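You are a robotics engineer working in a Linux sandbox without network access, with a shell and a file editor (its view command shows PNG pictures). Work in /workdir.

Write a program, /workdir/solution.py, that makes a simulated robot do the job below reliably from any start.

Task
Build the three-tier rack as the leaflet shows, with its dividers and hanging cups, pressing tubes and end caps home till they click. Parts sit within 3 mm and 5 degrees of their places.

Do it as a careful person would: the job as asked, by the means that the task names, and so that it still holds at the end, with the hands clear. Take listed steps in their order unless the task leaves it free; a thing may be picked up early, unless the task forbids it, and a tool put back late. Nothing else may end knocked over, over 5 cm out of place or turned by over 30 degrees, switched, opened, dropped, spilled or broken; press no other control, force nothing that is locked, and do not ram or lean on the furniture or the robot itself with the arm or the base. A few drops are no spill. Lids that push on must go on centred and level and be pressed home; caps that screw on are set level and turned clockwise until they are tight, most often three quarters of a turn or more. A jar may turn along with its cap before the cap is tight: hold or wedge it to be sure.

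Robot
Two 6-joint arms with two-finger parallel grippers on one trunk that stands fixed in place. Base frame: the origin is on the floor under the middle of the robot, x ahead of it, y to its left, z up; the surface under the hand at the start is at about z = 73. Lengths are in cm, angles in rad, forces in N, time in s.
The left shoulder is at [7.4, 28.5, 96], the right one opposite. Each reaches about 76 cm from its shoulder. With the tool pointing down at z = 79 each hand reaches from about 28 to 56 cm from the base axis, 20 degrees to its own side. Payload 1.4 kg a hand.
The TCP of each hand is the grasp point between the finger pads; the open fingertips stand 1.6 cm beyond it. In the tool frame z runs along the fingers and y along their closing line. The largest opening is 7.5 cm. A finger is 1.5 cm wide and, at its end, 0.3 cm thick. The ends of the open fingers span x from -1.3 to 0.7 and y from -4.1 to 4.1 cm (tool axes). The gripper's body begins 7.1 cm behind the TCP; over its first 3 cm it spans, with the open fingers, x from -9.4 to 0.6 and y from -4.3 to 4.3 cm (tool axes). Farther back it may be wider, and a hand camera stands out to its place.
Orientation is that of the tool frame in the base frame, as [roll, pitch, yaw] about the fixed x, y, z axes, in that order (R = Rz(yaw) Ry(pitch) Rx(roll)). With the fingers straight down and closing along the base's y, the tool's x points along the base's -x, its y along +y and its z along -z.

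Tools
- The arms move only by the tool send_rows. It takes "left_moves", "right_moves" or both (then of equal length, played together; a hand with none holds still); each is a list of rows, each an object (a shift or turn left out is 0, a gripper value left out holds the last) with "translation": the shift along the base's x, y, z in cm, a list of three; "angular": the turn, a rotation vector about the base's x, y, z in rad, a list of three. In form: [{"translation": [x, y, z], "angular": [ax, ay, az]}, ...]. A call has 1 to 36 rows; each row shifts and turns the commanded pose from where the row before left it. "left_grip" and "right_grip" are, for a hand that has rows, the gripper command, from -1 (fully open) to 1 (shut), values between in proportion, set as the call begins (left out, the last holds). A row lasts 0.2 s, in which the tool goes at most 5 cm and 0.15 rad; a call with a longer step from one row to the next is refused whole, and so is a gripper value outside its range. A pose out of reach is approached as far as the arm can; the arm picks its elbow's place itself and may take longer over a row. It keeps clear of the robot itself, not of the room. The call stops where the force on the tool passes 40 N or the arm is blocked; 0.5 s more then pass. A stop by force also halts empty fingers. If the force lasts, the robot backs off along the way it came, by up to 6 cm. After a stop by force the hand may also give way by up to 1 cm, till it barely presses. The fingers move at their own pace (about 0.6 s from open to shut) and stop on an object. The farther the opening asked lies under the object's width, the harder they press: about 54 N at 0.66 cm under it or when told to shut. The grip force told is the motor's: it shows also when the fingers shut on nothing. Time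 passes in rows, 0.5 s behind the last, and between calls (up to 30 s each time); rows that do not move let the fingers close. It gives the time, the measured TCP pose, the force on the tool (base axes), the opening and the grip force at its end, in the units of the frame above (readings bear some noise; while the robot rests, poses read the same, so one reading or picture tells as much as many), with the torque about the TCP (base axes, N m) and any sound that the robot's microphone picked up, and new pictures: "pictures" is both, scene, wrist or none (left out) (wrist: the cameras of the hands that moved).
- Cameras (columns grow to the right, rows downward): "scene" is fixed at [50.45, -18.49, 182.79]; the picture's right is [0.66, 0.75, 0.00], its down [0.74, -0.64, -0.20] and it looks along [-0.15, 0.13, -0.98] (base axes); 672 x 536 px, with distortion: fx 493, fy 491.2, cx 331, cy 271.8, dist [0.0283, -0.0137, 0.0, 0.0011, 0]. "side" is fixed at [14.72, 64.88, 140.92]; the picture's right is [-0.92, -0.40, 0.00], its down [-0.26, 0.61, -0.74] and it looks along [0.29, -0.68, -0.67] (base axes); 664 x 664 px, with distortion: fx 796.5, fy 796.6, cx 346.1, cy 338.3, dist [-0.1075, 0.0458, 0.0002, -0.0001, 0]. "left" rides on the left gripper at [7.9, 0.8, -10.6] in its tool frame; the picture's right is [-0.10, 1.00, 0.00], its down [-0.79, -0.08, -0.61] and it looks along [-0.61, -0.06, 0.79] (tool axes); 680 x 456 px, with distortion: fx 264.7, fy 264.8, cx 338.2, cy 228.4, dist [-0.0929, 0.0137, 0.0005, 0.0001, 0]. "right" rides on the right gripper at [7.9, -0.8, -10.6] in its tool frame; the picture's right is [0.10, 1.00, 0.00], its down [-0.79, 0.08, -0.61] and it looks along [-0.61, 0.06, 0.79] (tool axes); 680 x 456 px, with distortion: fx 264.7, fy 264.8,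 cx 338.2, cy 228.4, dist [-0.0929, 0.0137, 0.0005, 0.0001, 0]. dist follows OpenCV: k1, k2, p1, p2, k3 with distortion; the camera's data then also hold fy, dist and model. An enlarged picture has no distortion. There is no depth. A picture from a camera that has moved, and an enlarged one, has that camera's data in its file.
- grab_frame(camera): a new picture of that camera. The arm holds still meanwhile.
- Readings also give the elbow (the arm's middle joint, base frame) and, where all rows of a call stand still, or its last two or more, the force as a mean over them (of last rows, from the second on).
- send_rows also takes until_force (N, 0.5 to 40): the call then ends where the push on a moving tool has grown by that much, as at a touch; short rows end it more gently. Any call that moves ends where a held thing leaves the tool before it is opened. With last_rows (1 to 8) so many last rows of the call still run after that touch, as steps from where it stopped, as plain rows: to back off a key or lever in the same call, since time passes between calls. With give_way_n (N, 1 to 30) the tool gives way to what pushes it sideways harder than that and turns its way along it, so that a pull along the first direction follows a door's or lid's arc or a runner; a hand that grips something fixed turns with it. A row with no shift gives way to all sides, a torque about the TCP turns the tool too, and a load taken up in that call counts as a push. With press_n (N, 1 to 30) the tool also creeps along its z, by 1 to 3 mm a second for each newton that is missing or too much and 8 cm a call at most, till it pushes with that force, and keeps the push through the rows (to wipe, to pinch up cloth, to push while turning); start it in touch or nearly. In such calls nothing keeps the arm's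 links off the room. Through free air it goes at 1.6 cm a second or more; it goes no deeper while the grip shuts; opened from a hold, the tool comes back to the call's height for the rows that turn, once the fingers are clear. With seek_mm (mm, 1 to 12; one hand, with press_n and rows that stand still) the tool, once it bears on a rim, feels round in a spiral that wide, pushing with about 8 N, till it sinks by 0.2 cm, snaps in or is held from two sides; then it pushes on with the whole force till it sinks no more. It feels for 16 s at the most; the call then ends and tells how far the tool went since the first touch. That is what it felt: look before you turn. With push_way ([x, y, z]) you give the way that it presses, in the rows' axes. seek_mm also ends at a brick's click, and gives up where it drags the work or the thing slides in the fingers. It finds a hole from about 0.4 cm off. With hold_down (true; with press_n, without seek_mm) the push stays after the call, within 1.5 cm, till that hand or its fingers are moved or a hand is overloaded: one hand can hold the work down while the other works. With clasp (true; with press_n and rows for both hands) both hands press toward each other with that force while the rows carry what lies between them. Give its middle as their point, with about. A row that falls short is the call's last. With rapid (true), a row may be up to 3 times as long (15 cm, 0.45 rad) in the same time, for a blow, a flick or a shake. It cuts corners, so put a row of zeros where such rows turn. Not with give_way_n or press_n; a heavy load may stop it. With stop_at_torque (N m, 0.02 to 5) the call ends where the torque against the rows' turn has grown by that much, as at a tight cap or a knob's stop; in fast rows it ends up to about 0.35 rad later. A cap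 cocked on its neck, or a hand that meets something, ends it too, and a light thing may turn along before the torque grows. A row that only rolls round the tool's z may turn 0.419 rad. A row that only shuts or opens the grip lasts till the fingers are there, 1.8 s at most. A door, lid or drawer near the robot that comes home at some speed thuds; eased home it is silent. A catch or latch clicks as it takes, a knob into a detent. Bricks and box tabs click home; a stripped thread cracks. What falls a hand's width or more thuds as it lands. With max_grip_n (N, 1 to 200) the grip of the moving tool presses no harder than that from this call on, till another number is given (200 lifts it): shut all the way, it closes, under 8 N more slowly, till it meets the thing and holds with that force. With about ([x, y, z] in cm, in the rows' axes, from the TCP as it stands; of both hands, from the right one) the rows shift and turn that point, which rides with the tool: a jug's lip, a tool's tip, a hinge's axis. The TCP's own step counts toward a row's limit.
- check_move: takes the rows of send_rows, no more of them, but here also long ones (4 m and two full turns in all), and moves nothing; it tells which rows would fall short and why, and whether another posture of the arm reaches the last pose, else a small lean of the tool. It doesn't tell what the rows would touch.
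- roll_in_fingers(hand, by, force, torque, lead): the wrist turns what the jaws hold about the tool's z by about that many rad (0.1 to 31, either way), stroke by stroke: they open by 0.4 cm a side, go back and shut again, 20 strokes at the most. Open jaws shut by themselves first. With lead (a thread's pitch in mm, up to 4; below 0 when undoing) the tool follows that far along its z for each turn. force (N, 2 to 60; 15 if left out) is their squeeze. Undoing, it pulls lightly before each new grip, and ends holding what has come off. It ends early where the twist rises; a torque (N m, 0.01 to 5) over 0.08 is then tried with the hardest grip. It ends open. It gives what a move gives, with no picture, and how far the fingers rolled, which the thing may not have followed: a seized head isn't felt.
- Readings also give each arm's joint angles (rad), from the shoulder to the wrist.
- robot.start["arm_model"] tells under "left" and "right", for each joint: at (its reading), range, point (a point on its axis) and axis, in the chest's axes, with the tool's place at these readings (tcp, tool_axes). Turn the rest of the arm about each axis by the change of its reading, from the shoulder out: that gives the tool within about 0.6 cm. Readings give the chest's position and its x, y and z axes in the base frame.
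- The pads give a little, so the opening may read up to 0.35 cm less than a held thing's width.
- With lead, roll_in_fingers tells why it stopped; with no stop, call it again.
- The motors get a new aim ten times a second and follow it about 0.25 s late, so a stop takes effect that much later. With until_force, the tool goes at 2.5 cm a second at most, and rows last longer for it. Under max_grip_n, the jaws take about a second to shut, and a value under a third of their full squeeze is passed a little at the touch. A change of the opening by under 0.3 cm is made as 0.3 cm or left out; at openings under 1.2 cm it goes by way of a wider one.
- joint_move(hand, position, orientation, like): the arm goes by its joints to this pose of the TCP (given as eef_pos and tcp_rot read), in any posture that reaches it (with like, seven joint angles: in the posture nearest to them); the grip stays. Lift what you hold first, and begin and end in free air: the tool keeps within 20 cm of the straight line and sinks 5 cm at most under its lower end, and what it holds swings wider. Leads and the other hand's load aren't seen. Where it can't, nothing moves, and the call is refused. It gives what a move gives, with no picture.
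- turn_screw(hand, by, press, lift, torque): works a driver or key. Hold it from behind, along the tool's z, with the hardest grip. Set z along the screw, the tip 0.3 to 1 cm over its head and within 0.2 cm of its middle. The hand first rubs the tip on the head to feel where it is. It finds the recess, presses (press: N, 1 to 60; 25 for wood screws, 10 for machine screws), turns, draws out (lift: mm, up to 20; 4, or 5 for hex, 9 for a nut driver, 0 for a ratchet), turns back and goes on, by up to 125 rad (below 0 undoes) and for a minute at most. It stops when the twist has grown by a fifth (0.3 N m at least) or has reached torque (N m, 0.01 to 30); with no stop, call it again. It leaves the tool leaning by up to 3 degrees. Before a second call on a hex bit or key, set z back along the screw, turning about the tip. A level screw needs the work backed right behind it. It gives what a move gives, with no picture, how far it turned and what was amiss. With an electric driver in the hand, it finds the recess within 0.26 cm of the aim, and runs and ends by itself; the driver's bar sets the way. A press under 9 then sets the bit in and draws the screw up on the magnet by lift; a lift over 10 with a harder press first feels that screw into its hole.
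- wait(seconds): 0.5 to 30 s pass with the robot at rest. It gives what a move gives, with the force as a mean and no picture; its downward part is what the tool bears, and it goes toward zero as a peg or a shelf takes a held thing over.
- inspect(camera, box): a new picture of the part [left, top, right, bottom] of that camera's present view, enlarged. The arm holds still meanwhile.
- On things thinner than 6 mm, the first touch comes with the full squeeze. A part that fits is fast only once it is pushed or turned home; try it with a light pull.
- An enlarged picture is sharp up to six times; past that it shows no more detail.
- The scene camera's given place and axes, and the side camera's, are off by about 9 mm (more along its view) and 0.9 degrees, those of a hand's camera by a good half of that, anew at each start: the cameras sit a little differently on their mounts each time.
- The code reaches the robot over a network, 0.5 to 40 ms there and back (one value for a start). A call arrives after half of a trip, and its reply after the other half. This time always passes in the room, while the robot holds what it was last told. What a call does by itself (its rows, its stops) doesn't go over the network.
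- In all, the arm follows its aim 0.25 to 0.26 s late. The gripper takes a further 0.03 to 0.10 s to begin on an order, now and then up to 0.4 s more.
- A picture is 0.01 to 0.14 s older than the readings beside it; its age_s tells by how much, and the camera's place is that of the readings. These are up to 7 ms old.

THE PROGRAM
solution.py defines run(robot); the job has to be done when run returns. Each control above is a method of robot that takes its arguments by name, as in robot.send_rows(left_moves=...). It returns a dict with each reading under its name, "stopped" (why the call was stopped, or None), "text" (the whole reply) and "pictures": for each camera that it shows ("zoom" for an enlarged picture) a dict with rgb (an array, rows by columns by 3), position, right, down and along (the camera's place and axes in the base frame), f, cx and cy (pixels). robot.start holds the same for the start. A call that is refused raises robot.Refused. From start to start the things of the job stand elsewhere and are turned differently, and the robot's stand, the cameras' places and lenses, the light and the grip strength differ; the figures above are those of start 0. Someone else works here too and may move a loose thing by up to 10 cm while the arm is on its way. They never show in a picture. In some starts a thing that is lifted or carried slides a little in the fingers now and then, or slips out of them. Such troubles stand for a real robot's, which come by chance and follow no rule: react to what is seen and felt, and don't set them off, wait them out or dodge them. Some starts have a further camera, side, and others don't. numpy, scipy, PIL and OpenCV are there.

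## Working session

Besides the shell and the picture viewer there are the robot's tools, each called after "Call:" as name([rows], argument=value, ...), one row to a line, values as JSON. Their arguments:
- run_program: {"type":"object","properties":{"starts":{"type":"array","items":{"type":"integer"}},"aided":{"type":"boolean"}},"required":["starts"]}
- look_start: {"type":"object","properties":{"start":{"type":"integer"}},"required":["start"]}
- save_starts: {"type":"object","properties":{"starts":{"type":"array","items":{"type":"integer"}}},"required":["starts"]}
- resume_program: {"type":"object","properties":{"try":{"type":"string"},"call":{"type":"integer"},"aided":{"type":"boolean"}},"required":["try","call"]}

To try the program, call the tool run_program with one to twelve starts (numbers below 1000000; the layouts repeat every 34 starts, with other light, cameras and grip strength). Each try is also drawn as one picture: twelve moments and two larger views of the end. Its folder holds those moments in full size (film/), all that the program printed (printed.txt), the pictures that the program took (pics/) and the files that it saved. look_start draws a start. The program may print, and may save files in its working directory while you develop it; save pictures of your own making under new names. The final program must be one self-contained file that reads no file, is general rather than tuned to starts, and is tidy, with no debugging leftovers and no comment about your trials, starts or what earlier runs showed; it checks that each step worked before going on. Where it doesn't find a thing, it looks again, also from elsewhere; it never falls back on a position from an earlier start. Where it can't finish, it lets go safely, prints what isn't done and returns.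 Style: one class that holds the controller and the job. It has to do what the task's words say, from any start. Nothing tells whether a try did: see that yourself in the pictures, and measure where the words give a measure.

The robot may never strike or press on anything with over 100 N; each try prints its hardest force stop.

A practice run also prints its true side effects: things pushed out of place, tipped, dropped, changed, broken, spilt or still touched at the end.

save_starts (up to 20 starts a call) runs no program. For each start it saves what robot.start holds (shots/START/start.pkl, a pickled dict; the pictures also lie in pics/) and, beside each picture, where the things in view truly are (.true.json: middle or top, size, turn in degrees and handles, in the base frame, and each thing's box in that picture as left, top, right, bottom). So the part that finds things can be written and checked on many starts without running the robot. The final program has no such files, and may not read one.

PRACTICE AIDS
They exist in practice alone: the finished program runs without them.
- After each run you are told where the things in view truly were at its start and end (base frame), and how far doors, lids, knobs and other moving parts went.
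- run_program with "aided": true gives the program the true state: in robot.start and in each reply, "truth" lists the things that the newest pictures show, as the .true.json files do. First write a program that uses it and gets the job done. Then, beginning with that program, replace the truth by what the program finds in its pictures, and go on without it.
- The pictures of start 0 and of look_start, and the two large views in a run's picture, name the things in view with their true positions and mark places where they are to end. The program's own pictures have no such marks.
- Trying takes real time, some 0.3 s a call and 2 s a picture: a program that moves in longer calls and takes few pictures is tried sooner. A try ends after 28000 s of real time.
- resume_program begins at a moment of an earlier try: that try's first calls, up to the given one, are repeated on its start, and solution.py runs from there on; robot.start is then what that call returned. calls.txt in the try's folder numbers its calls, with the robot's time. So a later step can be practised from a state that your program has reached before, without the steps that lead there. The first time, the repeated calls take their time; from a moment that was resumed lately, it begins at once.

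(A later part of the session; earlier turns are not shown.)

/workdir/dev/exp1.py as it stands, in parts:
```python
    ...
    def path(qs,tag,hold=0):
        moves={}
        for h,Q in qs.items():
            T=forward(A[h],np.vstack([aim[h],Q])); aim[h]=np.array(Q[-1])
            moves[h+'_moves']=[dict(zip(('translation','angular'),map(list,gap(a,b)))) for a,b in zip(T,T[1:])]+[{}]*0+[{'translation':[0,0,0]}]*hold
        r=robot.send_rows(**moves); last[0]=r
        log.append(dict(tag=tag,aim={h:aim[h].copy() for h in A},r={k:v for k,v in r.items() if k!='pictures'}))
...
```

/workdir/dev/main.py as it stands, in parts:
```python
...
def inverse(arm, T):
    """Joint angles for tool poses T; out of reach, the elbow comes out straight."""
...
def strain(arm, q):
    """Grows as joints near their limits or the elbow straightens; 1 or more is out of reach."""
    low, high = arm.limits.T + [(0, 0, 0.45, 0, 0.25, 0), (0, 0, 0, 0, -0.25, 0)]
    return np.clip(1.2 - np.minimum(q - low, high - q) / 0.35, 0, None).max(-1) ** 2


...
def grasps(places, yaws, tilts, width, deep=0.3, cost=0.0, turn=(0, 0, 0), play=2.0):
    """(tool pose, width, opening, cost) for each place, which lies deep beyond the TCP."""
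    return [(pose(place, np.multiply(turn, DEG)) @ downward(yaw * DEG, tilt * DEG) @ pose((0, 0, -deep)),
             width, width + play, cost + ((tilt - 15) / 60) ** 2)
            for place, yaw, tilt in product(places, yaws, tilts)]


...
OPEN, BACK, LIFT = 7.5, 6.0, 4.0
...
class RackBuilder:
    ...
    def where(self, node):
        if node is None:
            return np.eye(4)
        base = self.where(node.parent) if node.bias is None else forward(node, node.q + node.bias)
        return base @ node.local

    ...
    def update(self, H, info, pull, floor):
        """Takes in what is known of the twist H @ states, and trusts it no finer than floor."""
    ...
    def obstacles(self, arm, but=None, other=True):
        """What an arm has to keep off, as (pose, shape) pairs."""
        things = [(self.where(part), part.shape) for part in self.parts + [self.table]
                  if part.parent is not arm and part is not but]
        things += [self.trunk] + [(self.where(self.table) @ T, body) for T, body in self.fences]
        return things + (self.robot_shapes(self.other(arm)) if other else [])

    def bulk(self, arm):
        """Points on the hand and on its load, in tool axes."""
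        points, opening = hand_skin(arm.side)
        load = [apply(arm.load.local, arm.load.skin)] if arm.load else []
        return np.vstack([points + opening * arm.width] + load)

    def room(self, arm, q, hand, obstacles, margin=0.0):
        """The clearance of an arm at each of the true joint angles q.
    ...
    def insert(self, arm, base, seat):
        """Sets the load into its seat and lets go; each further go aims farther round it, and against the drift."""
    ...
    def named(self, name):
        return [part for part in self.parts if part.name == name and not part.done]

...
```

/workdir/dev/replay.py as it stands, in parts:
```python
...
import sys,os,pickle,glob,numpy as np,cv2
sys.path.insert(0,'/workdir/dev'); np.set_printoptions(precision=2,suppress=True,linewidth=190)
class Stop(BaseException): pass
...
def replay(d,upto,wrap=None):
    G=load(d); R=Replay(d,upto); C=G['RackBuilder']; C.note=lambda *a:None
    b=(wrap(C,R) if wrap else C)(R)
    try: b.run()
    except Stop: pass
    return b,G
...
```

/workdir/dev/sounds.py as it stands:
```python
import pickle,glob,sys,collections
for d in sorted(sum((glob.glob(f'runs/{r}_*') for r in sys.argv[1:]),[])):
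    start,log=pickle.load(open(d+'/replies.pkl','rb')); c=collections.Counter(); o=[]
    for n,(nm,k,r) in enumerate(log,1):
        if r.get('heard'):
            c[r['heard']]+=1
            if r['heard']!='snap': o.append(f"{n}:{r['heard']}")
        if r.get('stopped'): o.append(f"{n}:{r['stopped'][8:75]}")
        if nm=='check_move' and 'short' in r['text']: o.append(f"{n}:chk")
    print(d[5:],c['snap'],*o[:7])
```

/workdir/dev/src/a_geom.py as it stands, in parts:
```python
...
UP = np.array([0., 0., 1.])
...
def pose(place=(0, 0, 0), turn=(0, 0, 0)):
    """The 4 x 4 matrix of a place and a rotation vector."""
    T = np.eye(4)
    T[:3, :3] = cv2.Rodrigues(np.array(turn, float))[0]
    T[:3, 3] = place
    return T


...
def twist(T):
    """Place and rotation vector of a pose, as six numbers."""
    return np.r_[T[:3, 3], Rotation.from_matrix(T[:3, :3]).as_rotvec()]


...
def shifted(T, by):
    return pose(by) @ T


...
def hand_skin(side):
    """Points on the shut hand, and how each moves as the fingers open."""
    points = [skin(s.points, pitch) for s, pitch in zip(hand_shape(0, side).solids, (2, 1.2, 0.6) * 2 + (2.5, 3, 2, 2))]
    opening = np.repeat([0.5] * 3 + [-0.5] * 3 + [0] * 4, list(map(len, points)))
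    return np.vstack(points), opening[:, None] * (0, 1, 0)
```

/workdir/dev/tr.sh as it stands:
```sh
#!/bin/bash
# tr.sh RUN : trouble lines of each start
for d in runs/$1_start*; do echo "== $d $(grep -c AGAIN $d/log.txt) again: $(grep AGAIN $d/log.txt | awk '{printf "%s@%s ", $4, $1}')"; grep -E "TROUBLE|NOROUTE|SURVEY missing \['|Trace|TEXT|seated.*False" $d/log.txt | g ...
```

Call:
run_program(starts=[68,70,71,72,73,74,75,77,78,79,82,83])

```text
start 68: the program ran to its end; ended at 1068 s after 826 calls; force stops 0; side effects: none; picture: runs/023_start68/film.png
truly, at the start (base frame, cm): cream rack tray middle [40.4, -12.4, 75.4], turned -42.0 degrees; green rack tray middle [24.6, 18.8, 75.4], turned 71.0 degrees; pink rack tray middle [27.0, -38.8, 75.4], turned 88.0 degrees; yellow tray divider middle [40.5, 29.9, 76.2], turned -90.0 degrees; yellow tray divider middle [40.5, 25.3, 76.2], turned -90.0 degrees; yellow tray divider middle [40.5, 20.7, 76.2], turned -90.0 degrees; yellow tray divider middle [40.5, 16.1, 76.2], turned -90.0 degrees; purple hanging cup middle [23.9, -1.9, 76.0], turned -170.0 degrees; purple hanging cup middle [18.7, -14.0, 76.0], turned -1.0 degrees; long white tube middle [51.0, 29.9, 80.2], turned -90.0 degrees; long white tube middle [51.0, 25.3, 80.2], turned -90.0 degrees; long white tube middle [51.0, 20.7, 80.2], turned -90.0 degrees; long white tube middle [51.0, 16.1, 80.2], turned -90.0 degrees; short blue tube middle [51.0, -28.1, 79.0], turned -90.0 degrees; short blue tube middle [51.0, -32.7, 79.0], turned -90.0 degrees; short blue tube middle [51.0, -37.3, 79.0], turned -90.0 degrees
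truly, at the end (base frame, cm): cream rack tray middle [33.8, -2.1, 75.4], turned -90.0 degrees; green rack tray middle [33.8, -2.2, 89.0], turned 90.0 degrees; pink rack tray middle [33.8, -2.2, 100.1], turned -89.0 degrees; yellow tray divider middle [33.8, -2.1, 100.7], turned -89.0 degrees; yellow tray divider middle [33.8, -2.1, 89.6], turned -90.0 degrees; yellow tray divider middle [33.7, 0.6, 76.0], turned -90.0 degrees; yellow tray divider middle [33.8, -4.8, 76.0], turned -90.0 degrees; purple hanging cup middle [48.9, 4.2, 76.0], turned -89.0 degrees; purple hanging cup middle [26.9, -6.2, 99.7], turned -89.0 degrees; long white tube middle [29.7, 6.8, 82.1], turned 135.0 degrees; long white tube middle [37.7, 6.8, 82.1], turned -120.0 degrees; long white tube middle [29.8, -11.1, 82.1], turned -119.0 degrees; long white tube middle [37.8, -11.1, 82.1], turned 136.0 degrees; short blue tube middle [37.7, 6.8, 94.4], turned 31.0 degrees; short blue tube middle [29.7, 6.8, 94.4], turned 15.0 degrees; short blue tube middle [37.8, -11.1, 94.4], turned -14.0 degrees
Stopped, as the right arm does not reach that far. Not in place: cup.

start 70: the program ran to its end; ended at 1131 s after 841 calls; force stops 0; side effects: none; picture: runs/023_start70/film.png
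truly, at the start (base frame, cm): cream rack tray middle [54.3, -17.0, 75.4], turned 75.0 degrees; green rack tray middle [41.5, 18.0, 75.4], turned -90.0 degrees; pink rack tray middle [41.5, -40.0, 75.4], turned -90.0 degrees; yellow tray divider middle [55.5, 24.9, 76.2], turned -90.0 degrees; yellow tray divider middle [55.5, 20.3, 76.2], turned -90.0 degrees; yellow tray divider middle [55.5, 15.7, 76.2], turned -90.0 degrees; yellow tray divider middle [55.5, 11.1, 76.2], turned -90.0 degrees; purple hanging cup middle [36.8, -14.0, 76.0], turned -76.0 degrees; purple hanging cup middle [35.7, -24.7, 76.0], turned 119.0 degrees; long white tube middle [66.0, 24.9, 80.2], turned -90.0 degrees; long white tube middle [66.0, 20.3, 80.2], turned -90.0 degrees; long white tube middle [66.0, 15.7, 80.2], turned -90.0 degrees; long white tube middle [66.0, 11.1, 80.2], turned -90.0 degrees; short blue tube middle [66.0, -33.1, 79.0], turned -90.0 degrees; short blue tube middle [66.0, -37.7, 79.0], turned -90.0 degrees; short blue tube middle [66.0, -42.3, 79.0], turned -90.0 degrees
truly, at the end (base frame, cm): cream rack tray middle [39.7, -4.5, 75.4], turned 94.0 degrees; green rack tray middle [39.7, -4.6, 89.0], turned -86.0 degrees; pink rack tray middle [39.7, -4.6, 100.1], turned -86.0 degrees; yellow tray divider middle [39.8, -4.5, 100.7], turned -86.0 degrees; yellow tray divider middle [39.7, -4.5, 89.6], turned -86.0 degrees; yellow tray divider middle [39.9, -7.3, 76.0], turned -86.0 degrees; yellow tray divider middle [39.5, -1.9, 76.0], turned -86.0 degrees; purple hanging cup middle [33.1, -9.0, 99.7], turned -86.0 degrees; purple hanging cup middle [32.6, -1.1, 99.7], turned -86.0 degrees; long white tube middle [35.1, 4.1, 82.1], turned -176.0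 degrees; long white tube middle [43.1, 4.6, 82.1], turned -176.0 degrees; long white tube middle [36.3, -13.7, 82.1], turned 170.0 degrees; long white tube middle [44.3, -13.2, 82.1], turned -176.0 degrees; short blue tube middle [43.1, 4.6, 94.4], turned -56.0 degrees; short blue tube middle [35.1, 4.1, 94.4], turned 34.0 degrees; short blue tube middle [44.3, -13.2, 94.4], turned -101.0 degrees

start 71: the program ran to its end; ended at 1066 s after 780 calls; force stops 0; side effects: none; picture: runs/023_start71/film.png
truly, at the start (base frame, cm): cream rack tray middle [46.3, 12.9, 75.4], turned 123.0 degrees; green rack tray middle [36.5, 37.3, 75.4], turned -89.0 degrees; pink rack tray middle [37.1, -20.7, 75.4], turned -89.0 degrees; yellow tray divider middle [50.5, 44.3, 76.2], turned -89.0 degrees; yellow tray divider middle [50.5, 39.7, 76.2], turned -89.0 degrees; yellow tray divider middle [50.6, 35.1, 76.2], turned -89.0 degrees; yellow tray divider middle [50.6, 30.5, 76.2], turned -89.0 degrees; purple hanging cup middle [31.0, 17.8, 76.0], turned 77.0 degrees; purple hanging cup middle [33.2, -5.9, 76.0], turned 93.0 degrees; long white tube middle [61.0, 44.4, 80.2], turned -89.0 degrees; long white tube middle [61.0, 39.8, 80.2], turned -89.0 degrees; long white tube middle [61.1, 35.2, 80.2], turned -89.0 degrees; long white tube middle [61.1, 30.6, 80.2], turned -89.0 degrees; short blue tube middle [61.5, -13.6, 79.0], turned -89.0 degrees; short blue tube middle [61.6, -18.2, 79.0], turned -89.0 degrees; short blue tube middle [61.6, -22.8, 79.0], turned -89.0 degrees
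truly, at the end (base frame, cm): cream rack tray middle [36.3, 3.9, 75.4], turned 90.0 degrees; green rack tray middle [36.3, 3.9, 89.0], turned -90.0 degrees; pink rack tray middle [36.4, 3.9, 100.1], turned -90.0 degrees; yellow tray divider middle [36.4, 4.0, 100.7], turned -90.0 degrees; yellow tray divider middle [36.4, 4.0, 89.6], turned -90.0 degrees; yellow tray divider middle [36.3, 6.6, 76.0], turned -90.0 degrees; yellow tray divider middle [36.3, 1.2, 76.0], turned -90.0 degrees; purple hanging cup middle [29.5, 8.0, 99.7], turned -90.0 degrees; purple hanging cup middle [29.5, 0.0, 99.7], turned -90.0 degrees; long white tube middle [32.3, 12.9, 82.1], turned -179.0 degrees; long white tube middle [40.3, 12.9, 82.1], turned 150.0 degrees; long white tube middle [32.3, -5.0, 82.1], turned 150.0 degrees; long white tube middle [40.3, -5.0, 82.1], turned 150.0 degrees; short blue tube middle [40.3, 12.9, 94.4], turned -45.0 degrees; short blue tube middle [32.3, 12.9, 94.4], turned 15.0 degrees; short blue tube middle [40.4, -5.0, 94.4], turned -61.0 degrees

start 72: the program ran to its end; ended at 1051 s after 737 calls; force stops 0; side effects: none; picture: runs/023_start72/film.png
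truly, at the start (base frame, cm): cream rack tray middle [42.9, 1.6, 75.4], turned -157.0 degrees; green rack tray middle [26.5, 23.0, 75.4], turned -90.0 degrees; pink rack tray middle [28.0, -36.6, 75.4], turned 77.0 degrees; yellow tray divider middle [40.5, 29.9, 76.2], turned -90.0 degrees; yellow tray divider middle [40.5, 25.3, 76.2], turned -90.0 degrees; yellow tray divider middle [40.5, 20.7, 76.2], turned -90.0 degrees; yellow tray divider middle [40.5, 16.1, 76.2], turned -90.0 degrees; purple hanging cup middle [23.6, 3.5, 76.0], turned 170.0 degrees; purple hanging cup middle [50.9, -16.0, 76.0], turned -21.0 degrees; long white tube middle [51.0, 29.9, 80.2], turned -90.0 degrees; long white tube middle [51.0, 25.3, 80.2], turned -90.0 degrees; long white tube middle [51.0, 20.7, 80.2], turned -90.0 degrees; long white tube middle [51.0, 16.1, 80.2], turned -90.0 degrees; short blue tube middle [51.0, -28.1, 79.0], turned -90.0 degrees; short blue tube middle [51.0, -32.7, 79.0], turned -90.0 degrees; short blue tube middle [51.0, -37.3, 79.0], turned -90.0 degrees
truly, at the end (base frame, cm): cream rack tray middle [32.9, -1.0, 75.4], turned 90.0 degrees; green rack tray middle [32.9, -1.0, 89.0], turned -90.0 degrees; pink rack tray middle [32.9, -1.0, 100.1], turned -90.0 degrees; yellow tray divider middle [33.0, -1.0, 100.7], turned -90.0 degrees; yellow tray divider middle [32.9, -1.0, 89.6], turned -90.0 degrees; yellow tray divider middle [32.9, 1.7, 76.0], turned -90.0 degrees; yellow tray divider middle [32.8, -3.7, 76.0], turned -90.0 degrees; purple hanging cup middle [26.0, -4.9, 99.7], turned -90.0 degrees; purple hanging cup middle [26.1, 2.9, 99.7], turned -90.0 degrees; long white tube middle [28.9, 7.9, 82.1], turned 150.0 degrees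; long white tube middle [36.9, 7.9, 82.1], turned -120.0 degrees; long white tube middle [28.9, -10.0, 82.1], turned -120.0 degrees; long white tube middle [36.9, -10.0, 82.1], turned -60.0 degrees; short blue tube middle [36.9, 7.9, 94.4], turned 29.0 degrees; short blue tube middle [28.9, 7.9, 94.4], turned 14.0 degrees; short blue tube middle [36.8, -10.0, 94.4], turned -16.0 degrees

start 73: the program ran to its end; ended at 1063 s after 814 calls; force stops 0; side effects: none; picture: runs/023_start73/film.png
truly, at the start (base frame, cm): cream rack tray middle [49.5, 2.6, 75.4], turned 101.0 degrees; green rack tray middle [32.9, 31.7, 75.4], turned 90.0 degrees; pink rack tray middle [36.5, -30.0, 75.4], turned -90.0 degrees; yellow tray divider middle [50.5, 34.9, 76.2], turned -90.0 degrees; yellow tray divider middle [50.5, 30.3, 76.2], turned -90.0 degrees; yellow tray divider middle [50.5, 25.7, 76.2], turned -90.0 degrees; yellow tray divider middle [50.5, 21.1, 76.2], turned -90.0 degrees; purple hanging cup middle [36.2, 14.6, 76.0], turned 64.0 degrees; purple hanging cup middle [28.5, -4.2, 76.0], turned 82.0 degrees; long white tube middle [61.0, 34.9, 80.2], turned -90.0 degrees; long white tube middle [61.0, 30.3, 80.2], turned -90.0 degrees; long white tube middle [61.0, 25.7, 80.2], turned -90.0 degrees; long white tube middle [61.0, 21.1, 80.2], turned -90.0 degrees; short blue tube middle [61.0, -23.1, 79.0], turned -90.0 degrees; short blue tube middle [61.0, -27.7, 79.0], turned -90.0 degrees; short blue tube middle [61.0, -32.3, 79.0], turned -90.0 degrees
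truly, at the end (base frame, cm): cream rack tray middle [37.0, -1.5, 75.4], turned 89.0 degrees; green rack tray middle [37.0, -1.5, 89.0], turned 89.0 degrees; pink rack tray middle [37.0, -1.5, 100.1], turned -91.0 degrees; yellow tray divider middle [37.1, -1.4, 100.7], turned -91.0 degrees; yellow tray divider middle [37.1, -1.5, 89.6], turned -91.0 degrees; yellow tray divider middle [37.1, 1.2, 76.0], turned -91.0 degrees; yellow tray divider middle [36.9, -4.2, 76.0], turned -91.0 degrees; purple hanging cup middle [30.2, 2.7, 99.7], turned -91.0 degrees; purple hanging cup middle [30.1, -5.3, 99.7], turned -91.0 degrees; long white tube middle [33.2, 7.5, 82.1], turned 163.0 degrees; long white tube middle [41.2, 7.4, 82.1], turned 134.0 degrees; long white tube middle [32.9, -10.4, 82.1], turned 133.0 degrees; long white tube middle [40.9, -10.5, 82.1], turned 179.0 degrees; short blue tube middle [41.2, 7.4, 94.4], turned -62.0 degrees; short blue tube middle [33.2, 7.5, 94.4], turned -16.0 degrees; short blue tube middle [40.8, -10.5, 94.4], turned -61.0 degrees

start 74: the program ran to its end; ended at 1170 s after 876 calls; force stops 0; side effects: none; picture: runs/023_start74/film.png
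truly, at the start (base frame, cm): cream rack tray middle [43.6, 4.1, 75.4], turned 20.0 degrees; green rack tray middle [26.5, 28.0, 75.4], turned -90.0 degrees; pink rack tray middle [26.5, -30.0, 75.4], turned -90.0 degrees; yellow tray divider middle [40.5, 34.9, 76.2], turned -90.0 degrees; yellow tray divider middle [40.5, 30.3, 76.2], turned -90.0 degrees; yellow tray divider middle [40.5, 25.7, 76.2], turned -90.0 degrees; yellow tray divider middle [40.5, 21.1, 76.2], turned -90.0 degrees; purple hanging cup middle [24.3, 2.6, 76.0], turned -143.0 degrees; purple hanging cup middle [30.5, -13.0, 76.0], turned -71.0 degrees; long white tube middle [51.0, 34.9, 80.2], turned -90.0 degrees; long white tube middle [51.0, 30.3, 80.2], turned -90.0 degrees; long white tube middle [51.0, 25.7, 80.2], turned -90.0 degrees; long white tube middle [51.0, 21.1, 80.2], turned -90.0 degrees; short blue tube middle [51.0, -23.1, 79.0], turned -90.0 degrees; short blue tube middle [51.0, -27.7, 79.0], turned -90.0 degrees; short blue tube middle [51.0, -32.3, 79.0], turned -90.0 degrees
truly, at the end (base frame, cm): cream rack tray middle [34.2, -0.4, 75.4], turned 90.0 degrees; green rack tray middle [34.2, -0.4, 89.0], turned 90.0 degrees; pink rack tray middle [34.1, -0.4, 100.1], turned 91.0 degrees; yellow tray divider middle [34.1, -0.4, 100.7], turned -90.0 degrees; yellow tray divider middle [34.1, -0.4, 89.6], turned -89.0 degrees; yellow tray divider middle [34.2, -3.1, 76.0], turned -90.0 degrees; yellow tray divider middle [34.2, 2.2, 76.0], turned -90.0 degrees; purple hanging cup middle [27.3, -4.4, 99.7], turned -89.0 degrees; purple hanging cup middle [27.2, 3.6, 99.7], turned -89.0 degrees; long white tube middle [30.1, 8.5, 82.1], turned -180.0 degrees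; long white tube middle [38.1, 8.6, 82.1], turned 105.0 degrees; long white tube middle [30.3, -9.4, 82.1], turned -103.0 degrees; long white tube middle [38.3, -9.3, 82.1], turned 121.0 degrees; short blue tube middle [38.1, 8.6, 94.4], turned 31.0 degrees; short blue tube middle [30.1, 8.5, 94.4], turned 16.0 degrees; short blue tube middle [38.2, -9.3, 94.4], turned -15.0 degrees

start 75: the program ran to its end; ended at 1051 s after 779 calls; force stops 0; side effects: none; picture: runs/023_start75/film.png
truly, at the start (base frame, cm): cream rack tray middle [50.8, 0.0, 75.4], turned -98.0 degrees; green rack tray middle [32.0, 28.4, 75.4], turned -90.0 degrees; pink rack tray middle [31.7, -36.8, 75.4], turned -78.0 degrees; yellow tray divider middle [46.0, 35.2, 76.2], turned -90.0 degrees; yellow tray divider middle [46.0, 30.6, 76.2], turned -90.0 degrees; yellow tray divider middle [45.9, 26.0, 76.2], turned -90.0 degrees; yellow tray divider middle [45.9, 21.4, 76.2], turned -90.0 degrees; purple hanging cup middle [25.9, 4.1, 76.0], turned -170.0 degrees; purple hanging cup middle [28.3, -11.1, 76.0], turned 112.0 degrees; long white tube middle [56.5, 35.1, 80.2], turned -90.0 degrees; long white tube middle [56.5, 30.5, 80.2], turned -90.0 degrees; long white tube middle [56.4, 25.9, 80.2], turned -90.0 degrees; long white tube middle [56.4, 21.3, 80.2], turned -90.0 degrees; short blue tube middle [56.1, -22.9, 79.0], turned -90.0 degrees; short blue tube middle [56.1, -27.5, 79.0], turned -90.0 degrees; short blue tube middle [56.1, -32.1, 79.0], turned -90.0 degrees
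truly, at the end (base frame, cm): cream rack tray middle [34.1, 0.1, 75.4], turned -89.0 degrees; green rack tray middle [34.1, 0.2, 89.0], turned -89.0 degrees; pink rack tray middle [34.1, 0.2, 100.1], turned -89.0 degrees; yellow tray divider middle [34.1, 0.2, 100.7], turned -89.0 degrees; yellow tray divider middle [34.1, 0.2, 89.6], turned -89.0 degrees; yellow tray divider middle [34.1, -2.6, 76.0], turned -89.0 degrees; yellow tray divider middle [34.1, 2.8, 76.0], turned -89.0 degrees; purple hanging cup middle [27.3, -4.0, 99.7], turned -89.0 degrees; purple hanging cup middle [27.2, 3.9, 99.7], turned -89.0 degrees; long white tube middle [29.9, 9.0, 82.1], turned -179.0 degrees; long white tube middle [37.9, 9.2, 82.1], turned 121.0 degrees; long white tube middle [30.3, -8.9, 82.1], turned 121.0 degrees; long white tube middle [38.3, -8.7, 82.1], turned 136.0 degrees; short blue tube middle [37.9, 9.2, 94.4], turned 61.0 degrees; short blue tube middle [29.9, 9.0, 94.4], turned 0.0 degrees; short blue tube middle [38.3, -8.7, 94.4], turned -14.0 degrees

start 77: the program ran to its end; ended at 1015 s after 745 calls; force stops 0; side effects: none; picture: runs/023_start77/film.png
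truly, at the start (base frame, cm): cream rack tray middle [51.1, -5.7, 75.4], turned 60.0 degrees; green rack tray middle [31.7, 27.3, 75.4], turned -90.0 degrees; pink rack tray middle [31.7, -30.7, 75.4], turned -90.0 degrees; yellow tray divider middle [45.7, 34.2, 76.2], turned -90.0 degrees; yellow tray divider middle [45.7, 29.6, 76.2], turned -90.0 degrees; yellow tray divider middle [45.7, 25.0, 76.2], turned -90.0 degrees; yellow tray divider middle [45.7, 20.4, 76.2], turned -90.0 degrees; purple hanging cup middle [44.4, 13.2, 76.0], turned 161.0 degrees; purple hanging cup middle [35.9, -1.2, 76.0], turned 25.0 degrees; long white tube middle [56.2, 34.2, 80.2], turned -90.0 degrees; long white tube middle [56.2, 29.6, 80.2], turned -90.0 degrees; long white tube middle [56.2, 25.0, 80.2], turned -90.0 degrees; long white tube middle [56.2, 20.4, 80.2], turned -90.0 degrees; short blue tube middle [56.2, -23.8, 79.0], turned -90.0 degrees; short blue tube middle [56.2, -28.4, 79.0], turned -90.0 degrees; short blue tube middle [56.2, -33.0, 79.0], turned -90.0 degrees
truly, at the end (base frame, cm): cream rack tray middle [33.6, -0.1, 75.4], turned 90.0 degrees; green rack tray middle [33.6, -0.1, 89.0], turned -90.0 degrees; pink rack tray middle [33.6, -0.1, 100.1], turned 90.0 degrees; yellow tray divider middle [33.6, -0.1, 100.7], turned -90.0 degrees; yellow tray divider middle [33.6, -0.1, 89.6], turned -90.0 degrees; yellow tray divider middle [33.6, -2.9, 76.0], turned -90.0 degrees; yellow tray divider middle [33.6, 2.5, 76.0], turned -90.0 degrees; purple hanging cup middle [26.7, 4.0, 99.7], turned -90.0 degrees; purple hanging cup middle [26.7, -4.1, 99.7], turned -90.0 degrees; long white tube middle [29.6, 8.9, 82.1], turned -180.0 degrees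; long white tube middle [37.6, 8.8, 82.1], turned 120.0 degrees; long white tube middle [29.6, -9.0, 82.1], turned 137.0 degrees; long white tube middle [37.6, -9.1, 82.1], turned 135.0 degrees; short blue tube middle [37.6, 8.8, 94.4], turned 60.0 degrees; short blue tube middle [29.6, 8.8, 94.4], turned 15.0 degrees; short blue tube middle [37.6, -9.1, 94.4], turned -14.0 degrees

start 78: the program ran to its end; ended at 696 s after 487 calls; force stops 0; side effects: none; picture: runs/023_start78/film.png
truly, at the start (base frame, cm): cream rack tray middle [51.9, 12.2, 75.4], turned 97.0 degrees; green rack tray middle [32.4, 37.5, 75.4], turned -90.0 degrees; pink rack tray middle [31.3, -26.4, 75.4], turned 80.0 degrees; yellow tray divider middle [46.4, 44.3, 76.2], turned -90.0 degrees; yellow tray divider middle [46.4, 39.7, 76.2], turned -90.0 degrees; yellow tray divider middle [46.4, 35.1, 76.2], turned -90.0 degrees; yellow tray divider middle [46.3, 30.5, 76.2], turned -90.0 degrees; purple hanging cup middle [30.1, 19.3, 76.0], turned 159.0 degrees; purple hanging cup middle [29.3, 9.9, 76.0], turned 123.0 degrees; long white tube middle [56.9, 44.2, 80.2], turned -90.0 degrees; long white tube middle [56.9, 39.6, 80.2], turned -90.0 degrees; long white tube middle [56.9, 35.0, 80.2], turned -90.0 degrees; long white tube middle [56.8, 30.4, 80.2], turned -90.0 degrees; short blue tube middle [56.5, -13.8, 79.0], turned -90.0 degrees; short blue tube middle [56.5, -18.4, 79.0], turned -90.0 degrees; short blue tube middle [56.4, -23.0, 79.0], turned -90.0 degrees
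truly, at the end (base frame, cm): cream rack tray middle [33.6, 0.7, 75.4], turned 93.0 degrees; green rack tray middle [33.6, 0.7, 89.0], turned -87.0 degrees; pink rack tray middle [33.7, 0.7, 100.1], turned 93.0 degrees; yellow tray divider middle [46.4, 44.4, 76.2], turned -91.0 degrees; yellow tray divider middle [33.7, 0.8, 89.6], turned -88.0 degrees; yellow tray divider middle [33.5, 3.4, 76.0], turned -88.0 degrees; yellow tray divider middle [33.7, -1.9, 76.0], turned -87.0 degrees; purple hanging cup middle [36.8, 19.8, 76.0], turned -80.0 degrees; purple hanging cup middle [29.3, 17.2, 76.0], turned -85.0 degrees; long white tube middle [29.2, 9.5, 82.1], turned 168.0 degrees; long white tube middle [37.2, 9.9, 82.1], turned 108.0 degrees; long white tube middle [30.0, -8.4, 82.1], turned 108.0 degrees; long white tube middle [38.0, -8.0, 82.1], turned 108.0 degrees; short blue tube middle [37.2, 9.9, 94.4], turned 3.0 degrees; short blue tube middle [29.2, 9.5, 94.4], turned 2.0 degrees; short blue tube middle [38.0, -8.0, 94.4], turned -28.0 degrees
Stopped, as the right arm does not reach that far. Not in place: pink tray, cup, cup, divider, cap, cap, cap, cap.

start 79: the program ran to its end; ended at 1117 s after 782 calls; force stops 0; side effects: none; picture: runs/023_start79/film.png
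truly, at the start (base frame, cm): cream rack tray middle [46.3, -1.5, 75.4], turned 78.0 degrees; green rack tray middle [26.5, 28.0, 75.4], turned -90.0 degrees; pink rack tray middle [26.8, -33.6, 75.4], turned -87.0 degrees; yellow tray divider middle [40.5, 34.9, 76.2], turned -90.0 degrees; yellow tray divider middle [40.5, 30.3, 76.2], turned -90.0 degrees; yellow tray divider middle [40.5, 25.7, 76.2], turned -90.0 degrees; yellow tray divider middle [40.5, 21.1, 76.2], turned -90.0 degrees; purple hanging cup middle [33.9, -8.7, 76.0], turned -109.0 degrees; purple hanging cup middle [45.2, -17.2, 76.0], turned 3.0 degrees; long white tube middle [51.0, 34.9, 80.2], turned -90.0 degrees; long white tube middle [51.0, 30.3, 80.2], turned -90.0 degrees; long white tube middle [51.0, 25.7, 80.2], turned -90.0 degrees; long white tube middle [51.0, 21.1, 80.2], turned -90.0 degrees; short blue tube middle [51.0, -23.1, 79.0], turned -90.0 degrees; short blue tube middle [51.0, -27.7, 79.0], turned -90.0 degrees; short blue tube middle [51.0, -32.3, 79.0], turned -90.0 degrees
truly, at the end (base frame, cm): cream rack tray middle [33.6, -1.1, 75.4], turned 92.0 degrees; green rack tray middle [33.7, -1.1, 89.0], turned 92.0 degrees; pink rack tray middle [33.7, -1.1, 100.1], turned 92.0 degrees; yellow tray divider middle [33.8, -1.1, 100.7], turned -88.0 degrees; yellow tray divider middle [33.7, -1.1, 89.6], turned -88.0 degrees; yellow tray divider middle [33.7, -3.8, 76.0], turned -88.0 degrees; yellow tray divider middle [33.5, 1.6, 76.0], turned -88.0 degrees; purple hanging cup middle [26.7, 2.7, 99.7], turned -88.0 degrees; purple hanging cup middle [27.0, -5.2, 99.7], turned -88.0 degrees; long white tube middle [29.3, 7.7, 82.1], turned -178.0 degrees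; long white tube middle [37.3, 8.0, 82.1], turned 107.0 degrees; long white tube middle [29.9, -10.2, 82.1], turned -103.0 degrees; long white tube middle [37.9, -9.9, 82.1], turned 122.0 degrees; short blue tube middle [37.3, 8.0, 94.4], turned -13.0 degrees; short blue tube middle [29.3, 7.7, 94.4], turned 17.0 degrees; short blue tube middle [38.0, -9.9, 94.4], turned -12.0 degrees

start 82: the program ran to its end; ended at 1041 s after 736 calls; force stops 0; side effects: none; picture: runs/023_start82/film.png
truly, at the start (base frame, cm): cream rack tray middle [54.3, -15.4, 75.4], turned 81.0 degrees; green rack tray middle [32.0, 22.9, 75.4], turned 98.0 degrees; pink rack tray middle [33.4, -39.5, 75.4], turned -90.0 degrees; yellow tray divider middle [47.1, 25.5, 76.2], turned -90.0 degrees; yellow tray divider middle [47.1, 20.9, 76.2], turned -90.0 degrees; yellow tray divider middle [47.1, 16.3, 76.2], turned -90.0 degrees; yellow tray divider middle [47.2, 11.7, 76.2], turned -90.0 degrees; purple hanging cup middle [37.5, -4.8, 76.0], turned -151.0 degrees; purple hanging cup middle [40.2, -15.9, 76.0], turned 50.0 degrees; long white tube middle [57.6, 25.5, 80.2], turned -90.0 degrees; long white tube middle [57.6, 20.9, 80.2], turned -90.0 degrees; long white tube middle [57.6, 16.3, 80.2], turned -90.0 degrees; long white tube middle [57.7, 11.7, 80.2], turned -90.0 degrees; short blue tube middle [57.9, -32.5, 79.0], turned -90.0 degrees; short blue tube middle [57.9, -37.1, 79.0], turned -90.0 degrees; short blue tube middle [57.9, -41.7, 79.0], turned -90.0 degrees
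truly, at the end (base frame, cm): cream rack tray middle [34.2, -1.6, 75.4], turned 90.0 degrees; green rack tray middle [34.2, -1.6, 89.0], turned 90.0 degrees; pink rack tray middle [34.2, -1.6, 100.1], turned -89.0 degrees; yellow tray divider middle [34.2, -1.6, 100.7], turned -90.0 degrees; yellow tray divider middle [34.2, -1.6, 89.6], turned -90.0 degrees; yellow tray divider middle [34.2, -4.3, 76.0], turned -90.0 degrees; yellow tray divider middle [34.1, 1.1, 76.0], turned -90.0 degrees; purple hanging cup middle [27.3, -5.6, 99.7], turned -89.0 degrees; purple hanging cup middle [27.3, 2.3, 99.7], turned -89.0 degrees; long white tube middle [30.1, 7.4, 82.1], turned -179.0 degrees; long white tube middle [38.2, 7.4, 82.1], turned 135.0 degrees; long white tube middle [30.2, -10.5, 82.1], turned 150.0 degrees; long white tube middle [38.2, -10.5, 82.1], turned 165.0 degrees; short blue tube middle [38.1, 7.4, 94.4], turned 15.0 degrees; short blue tube middle [30.1, 7.3, 94.4], turned 15.0 degrees; short blue tube middle [38.2, -10.5, 94.4], turned -15.0 degrees

start 83: the program ran to its end; ended at 1080 s after 789 calls; force stops 0; side effects: none; picture: runs/023_start83/film.png
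truly, at the start (base frame, cm): cream rack tray middle [40.0, -6.0, 75.4], turned -90.0 degrees; green rack tray middle [26.5, 23.0, 75.4], turned -90.0 degrees; pink rack tray middle [26.5, -35.0, 75.4], turned -90.0 degrees; yellow tray divider middle [40.5, 29.9, 76.2], turned -90.0 degrees; yellow tray divider middle [40.5, 25.3, 76.2], turned -90.0 degrees; yellow tray divider middle [40.5, 20.7, 76.2], turned -90.0 degrees; yellow tray divider middle [40.5, 16.1, 76.2], turned -90.0 degrees; purple hanging cup middle [49.5, 6.5, 76.0], turned -106.0 degrees; purple hanging cup middle [29.8, -6.6, 76.0], turned 134.0 degrees; long white tube middle [51.0, 29.9, 80.2], turned -90.0 degrees; long white tube middle [51.0, 25.3, 80.2], turned -90.0 degrees; long white tube middle [51.0, 20.7, 80.2], turned -90.0 degrees; long white tube middle [51.0, 16.1, 80.2], turned -90.0 degrees; short blue tube middle [51.0, -28.1, 79.0], turned -90.0 degrees; short blue tube middle [51.0, -32.7, 79.0], turned -90.0 degrees; short blue tube middle [51.0, -37.3, 79.0], turned -90.0 degrees
truly, at the end (base frame, cm): cream rack tray middle [33.5, -2.0, 75.4], turned -91.0 degrees; green rack tray middle [33.5, -2.0, 89.0], turned -91.0 degrees; pink rack tray middle [33.5, -2.0, 100.1], turned 89.0 degrees; yellow tray divider middle [33.5, -2.0, 100.7], turned -91.0 degrees; yellow tray divider middle [33.5, -2.0, 89.6], turned -91.0 degrees; yellow tray divider middle [33.5, 0.7, 76.0], turned -91.0 degrees; yellow tray divider middle [33.4, -4.7, 76.0], turned -91.0 degrees; purple hanging cup middle [26.6, -5.8, 99.7], turned -91.0 degrees; purple hanging cup middle [26.7, 2.0, 99.7], turned -91.0 degrees; long white tube middle [29.6, 7.1, 82.1], turned 134.0 degrees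; long white tube middle [37.6, 6.9, 82.1], turned -121.0 degrees; long white tube middle [29.3, -10.8, 82.1], turned -121.0 degrees; long white tube middle [37.3, -11.0, 82.1], turned 119.0 degrees; short blue tube middle [37.6, 6.9, 94.4], turned 29.0 degrees; short blue tube middle [29.6, 7.0, 94.4], turned 14.0 degrees; short blue tube middle [37.3, -11.0, 94.4], turned -15.0 degrees
```

```bash
cd /workdir; bash dev/tr.sh 023 120 8; python3 dev/sounds.py 023
```

```text
== runs/023_start68 7 again: white@294 white@310 white@323 white@339 white@352 white@372 white@383 
  42    57 TROUBLE the cup is not where it was
  55    78 TROUBLE the right arm was stopped (out of reach)
 353   411 TROUBLE the white tube does not go in
 822  1054 TROUBLE no grasp takes the cup to its place
 822  1054 TROUBLE the right arm does not reach that far
== runs/023_start70 4 again: divider@118 divider@126 divider@135 white@305 
 801  1060 TROUBLE the cup is not where it was
== runs/023_start71 0 again: 
  75   102 TROUBLE no grasp takes the cap to its place
== runs/023_start72 0 again: 
== runs/023_start73 3 again: white@225 white@310 cup@762 
== runs/023_start74 2 again: divider@541 divider@557 
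 738   997 TROUBLE the cup does not sit in its place
== runs/023_start75 1 again: white@283 
== runs/023_start77 0 again: 
== runs/023_start78 0 again: 
 482   680 TROUBLE the right arm does not reach that far
== runs/023_start79 3 again: cup@677 cup@687 cup@698 
 728  1022 TROUBLE the cup is not where it was
== runs/023_start82 0 again: 
== runs/023_start83 1 again: white@178 
023_start68 12
023_start70 12
023_start71 12
023_start72 12
023_start73 12
023_start74 12
023_start75 12
023_start77 12
023_start78 8
023_start79 12
023_start82 12
023_start83 12
```

```bash
cd /workdir && grep -n -v "   fit" runs/023_start78/log.txt | tail -28 | cut -c1-200; echo; grep -v "   fit" runs/023_start68/log.txt | tail -22 | cut -c1-200
```

```text
680: 454   638 PICK pink tray right [ 35.028 -26.436  76.334] z [ 0.14   0.627 -0.766] strain 0.0 cost 0.993 w 0.25 to [33.474 -0.832 98.281 -0.005  0.005 -1.585]
681: 455   638   grip right 2.25 -> 2.26 0.0
683: 459   644   glide right miss [ 0.054 -0.16   0.211] F [ 0. -0.  1.] dq [ 7.  7.  1. -7.  3.  6.]
686: 461   646   glide right miss [-0.07   0.108  0.031] F [-0. -1.  0.] dq [ 8.  7. -2. -2.  9. 10.]
687: 462   647   grip right 0 -> 0.26 59.8
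688: 463   649   glide right miss [-0.309 -0.079 -0.355] F [ 0. -0. -2.] dq [ 4. -8. -8.  5. -0.  9.]
691: 464   649 INSERT pink tray right [ 38.898   1.68  101.109] z [-0.     0.644 -0.765] strain 0.0
692: 468   664   grip left 7.5 -> 7.47 0.1
707: 473   673   glide right miss [-0.014 -0.064 -0.216] F [-3. -2. -3.] dq [ -1.   7. -19.  10.  -4.   5.]
722: 476   674   glide right miss [ 0.049 -0.032 -0.042] F [-3. -1. -3.] dq [  2.   2. -13.   6.   1.   7.]
737: 479   677   glide right miss [ 0.052  0.126 -0.083] F [2. 1. 1.] dq [  2. -15.  12. -10.   5.   2.]
738: 480   678   push 3.0 at [ 0.051 -0.012 -0.093] z 101.627 F [2. 2. 3.] {}
739: 481   679   push 0.0 at [0.079 0.029 0.009] z 101.636 F [-2. -2. -2.] {}
740: 482   680   grip right 2.25 -> 2.26 0.0
741: 482   680 TROUBLE the right arm does not reach that far
742: 482   680   grip right 2.26 -> 2.26 0.0
743: 482   680 TROUBLE the right arm does not reach that far
744: 482   680   grip right 2.26 -> 2.26 0.0
745: 482   680 TROUBLE the right arm does not reach that far
746: 482   680   grip right 2.26 -> 2.26 0.0
747: 482   680 TROUBLE the right arm does not reach that far
748: 482   680   grip right 2.26 -> 2.26 0.0
749: 482   680 TROUBLE the right arm does not reach that far
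750: 482   680   grip right 2.26 -> 2.26 0.0
751: 482   680 TROUBLE the right arm does not reach that far
752: 482   680   grip right 2.26 -> 2.26 0.0
753: 482   680 TROUBLE the right arm does not reach that far
754: 487   696 cpu 35.769

 810  1045   glide right miss [-0.215 -0.239 -0.068] F [-1. -0. -2.] dq [ -5.  -1.  -5. -15.   0.  -9.]
 811  1047   glide right miss [-0.167 -0.191  0.063] F [-0.  0.  2.] dq [ -4.  -5.   5. -22.   1.  -9.]
 812  1048   glide right miss [ 0.002 -0.127  0.096] F [1. 1. 1.] dq [  1.  -3.   3. -12.   4.  -4.]
 815  1050   glide right miss [ 0.011 -0.101  0.145] F [-0. -1. -0.] dq [  4.   1.   1. -12.   5.   0.]
 816  1050   glide right miss [-0.015 -0.071  0.145] F [-1. -1. -1.] dq [  4.   4.  -2. -11.   6.  -0.]
 819  1052   grip right 7.0 -> 7.0 0.0
 820  1054   glide right miss [ 0.017 -0.078 -0.197] F [ 1. -1.  0.] dq [  2.   3. -10.   7.  -0.   5.]
 822  1054 seated cup True [ 0.033 -0.031 -0.011] [-0.015  0.001  0.001]
 822  1054 TROUBLE no grasp takes the cup to its place
 822  1054   grip right 7.0 -> 7.0 0.0
 822  1054 TROUBLE the right arm does not reach that far
 822  1054   grip right 7.0 -> 7.0 0.0
 822  1054 TROUBLE the right arm does not reach that far
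 822  1054   grip right 7.0 -> 7.0 0.0
 822  1054 TROUBLE the right arm does not reach that far
 822  1054   grip right 7.0 -> 7.0 0.0
 822  1054 TROUBLE the right arm does not reach that far
 822  1054   grip right 7.0 -> 7.0 0.0
 822  1054 TROUBLE the right arm does not reach that far
 822  1054   grip right 7.0 -> 7.0 0.0
 822  1054 TROUBLE the right arm does not reach that far
 826  1068 cpu 55.404
```

```bash
cd /workdir && cat > dev/u13.py <<'E'
import sys; sys.path.insert(0,'/workdir/dev')
from replay import *
def wrap(C,R):
    class W(C):
        def recover(s):
            if R.n>=int(sys.argv[2]): raise Stop
            super().recover()
    return W
b,G=replay(sys.argv[1],9999,wrap); globals().update({k:v for k,v in G.items() if not k.startswith('__')})
arm=b.arms[1]; print(arm.limits.T)
for d in (0,2,4,6):
    q=inverse(arm,b.where(arm)@pose((0,0,-d))); print(d,q,strain(arm,q),b.room(arm,q[None],b.bulk(arm),b.obstacles(arm)))
print(arm.q,arm.aim,arm.bias)
for part in b.named('cup'):
    print(twist(b.where(part)))
    for a in b.arms:
        tools=b.where(part)@part.grasps.tools
        poses = np.stack([tools, tools @ pose((0, 0, -BACK)), shifted(tools, BACK * UP)])
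        q = inverse(a, poses.reshape(-1, 4, 4)).reshape(3, -1, 6); st=strain(a,q).max(0)
        p,o=hand_skin(a.side); ob=b.obstacles(a,part,False)
        r=np.min([b.room(a,q[k],p+o*part.grasps.openings[:,None,None],ob,.07) for k in (0,1)],0)
        i=np.argsort(np.maximum(st-1,-r))[:5]; print(a.name,np.c_[i,st[i],r[i]].tolist() and np.c_[i,st[i],r[i]].round(2).tolist())
E
(python3 dev/u13.py runs/023_start78 482 > /tmp/a.txt &  python3 dev/u13.py runs/023_start68 822 > /tmp/b.txt; wait); cat /tmp/a.txt /tmp/b.txt; grep -E "PICK cup|TROUBLE|TEXT r" runs/023_start68/log.txt | head -12 | cut -c1-200
```

```text
[[-2.58 -1.54  0.03 -1.54  0.03 -2.06]
 [ 3.02  2.06  3.05  1.54  3.11  2.06]]
0 [ 0.7   0.59  0.92  1.29  1.19 -0.79] 0.24756338877834722 [0.92]
2 [ 0.68  0.59  0.84  1.37  1.18 -0.81] 0.5393742767604539 [1.1]
4 [ 0.66  0.61  0.74  1.47  1.18 -0.83] 1.0047371278602644 [2.07]
6 [ 0.64  0.65  0.6   1.58  1.17 -0.85] 1.7633852719493073 [3.]
[ 0.76  0.57  0.92  1.21  1.19 -0.78] [ 0.76  0.57  0.93  1.2   1.19 -0.77] [-0.06  0.01  0.01  0.08 -0.01 -0.02]
[37.31 17.94 73.42  0.    0.   -1.44]
left [[2.0, 0.0, 1.39], [4.0, 0.0, 1.27], [28.0, 0.0, 1.95], [23.0, 0.0, 1.48], [24.0, 0.0, 1.95]]
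right [[10.0, 2.12, 0.01], [6.0, 0.88, -1.13], [11.0, 2.16, -0.47], [33.0, 0.0, -1.25], [8.0, 0.0, -1.27]]
[29.58 15.8  73.41 -0.    0.   -1.53]
left [[24.0, 0.0, 1.22], [27.0, 0.0, 1.2], [28.0, 0.0, 0.15], [23.0, 0.0, -0.21], [0.0, 0.39, -0.41]]
right [[36.0, 0.76, 1.6], [13.0, 1.06, -0.63], [37.0, 1.67, 1.08], [35.0, 1.27, -0.72], [12.0, 0.79, -0.77]]
[[-2.58 -1.54  0.03 -1.54  0.03 -2.06]
 [ 3.02  2.06  3.05  1.54  3.11  2.06]]
0 [ 1.18 -0.12  1.69  1.26  2.2   1.08] 0.16397339471981642 [1.42]
2 [ 1.23 -0.11  1.61  1.36  2.21  1.14] 0.4694154642861219 [1.73]
4 [ 1.28 -0.1   1.53  1.46  2.22  1.19] 0.9484918534742451 [1.53]
6 [ 1.33 -0.07  1.45  1.56  2.23  1.25] 1.6195547722002346 [1.37]
[ 1.19 -0.13  1.68  1.27  2.18  1.02] [ 1.19 -0.13  1.67  1.27  2.18  1.03] [-0.    0.01  0.   -0.01  0.01  0.06]
[48.41  4.3  73.29 -0.    0.   -1.55]
left [[29.0, 1.26, 0.7], [24.0, 0.0, -0.32], [22.0, 0.0, -0.51], [26.0, 0.38, -0.88], [5.0, 0.0, -1.02]]
right [[32.0, 0.18, -1.06], [33.0, 0.0, -1.11], [20.0, 2.14, -1.19], [5.0, 0.43, -1.22], [21.0, 2.49, -1.16]]
  38    48 PICK cup left [23.785 -0.991 77.349] z [ 0.031 -0.172 -0.985] strain 0.0 cost 0.58 w 5.0 to [49.287  4.187 73.555  0.     0.    -1.418]
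  42    57 TROUBLE the cup is not where it was
  46    64 PICK cup right [ 21.119 -14.496  78.451] z [-0.001  0.001 -1.   ] strain 0.0 cost 1.514 w 0.25 to [ 27.151 -20.624  73.554   0.     -0.     -0.135]
  55    78 TROUBLE the right arm was stopped (out of reach)
  56    80 PICK cup right [ 20.94  -14.514  78.431] z [ 0.     0.177 -0.984] strain 0.0 cost 1.707 w 0.25 to [ 31.474 -22.318  73.552   0.     -0.     -0.328]
  73    97 PICK cup left [30.055  5.264 77.357] z [ 0.034 -0.172 -0.985] strain 0.0 cost 0.335 w 5.0 to [48.817  4.859 73.563  0.    -0.    -1.545]
 353   411 TROUBLE the white tube does not go in
 783  1001 PICK cup right [ 30.697 -22.823  77.019] z [ 0.185  0.612 -0.769] strain 0.0 cost 1.0 w 5.0 to [26.903 -6.001 97.087 -0.011  0.007 -1.574]
 822  1054 TROUBLE no grasp takes the cup to its place
 822  1054 TROUBLE the right arm does not reach that far
 822  1054 TROUBLE the right arm does not reach that far
 822  1054 TROUBLE the right arm does not reach that far
```

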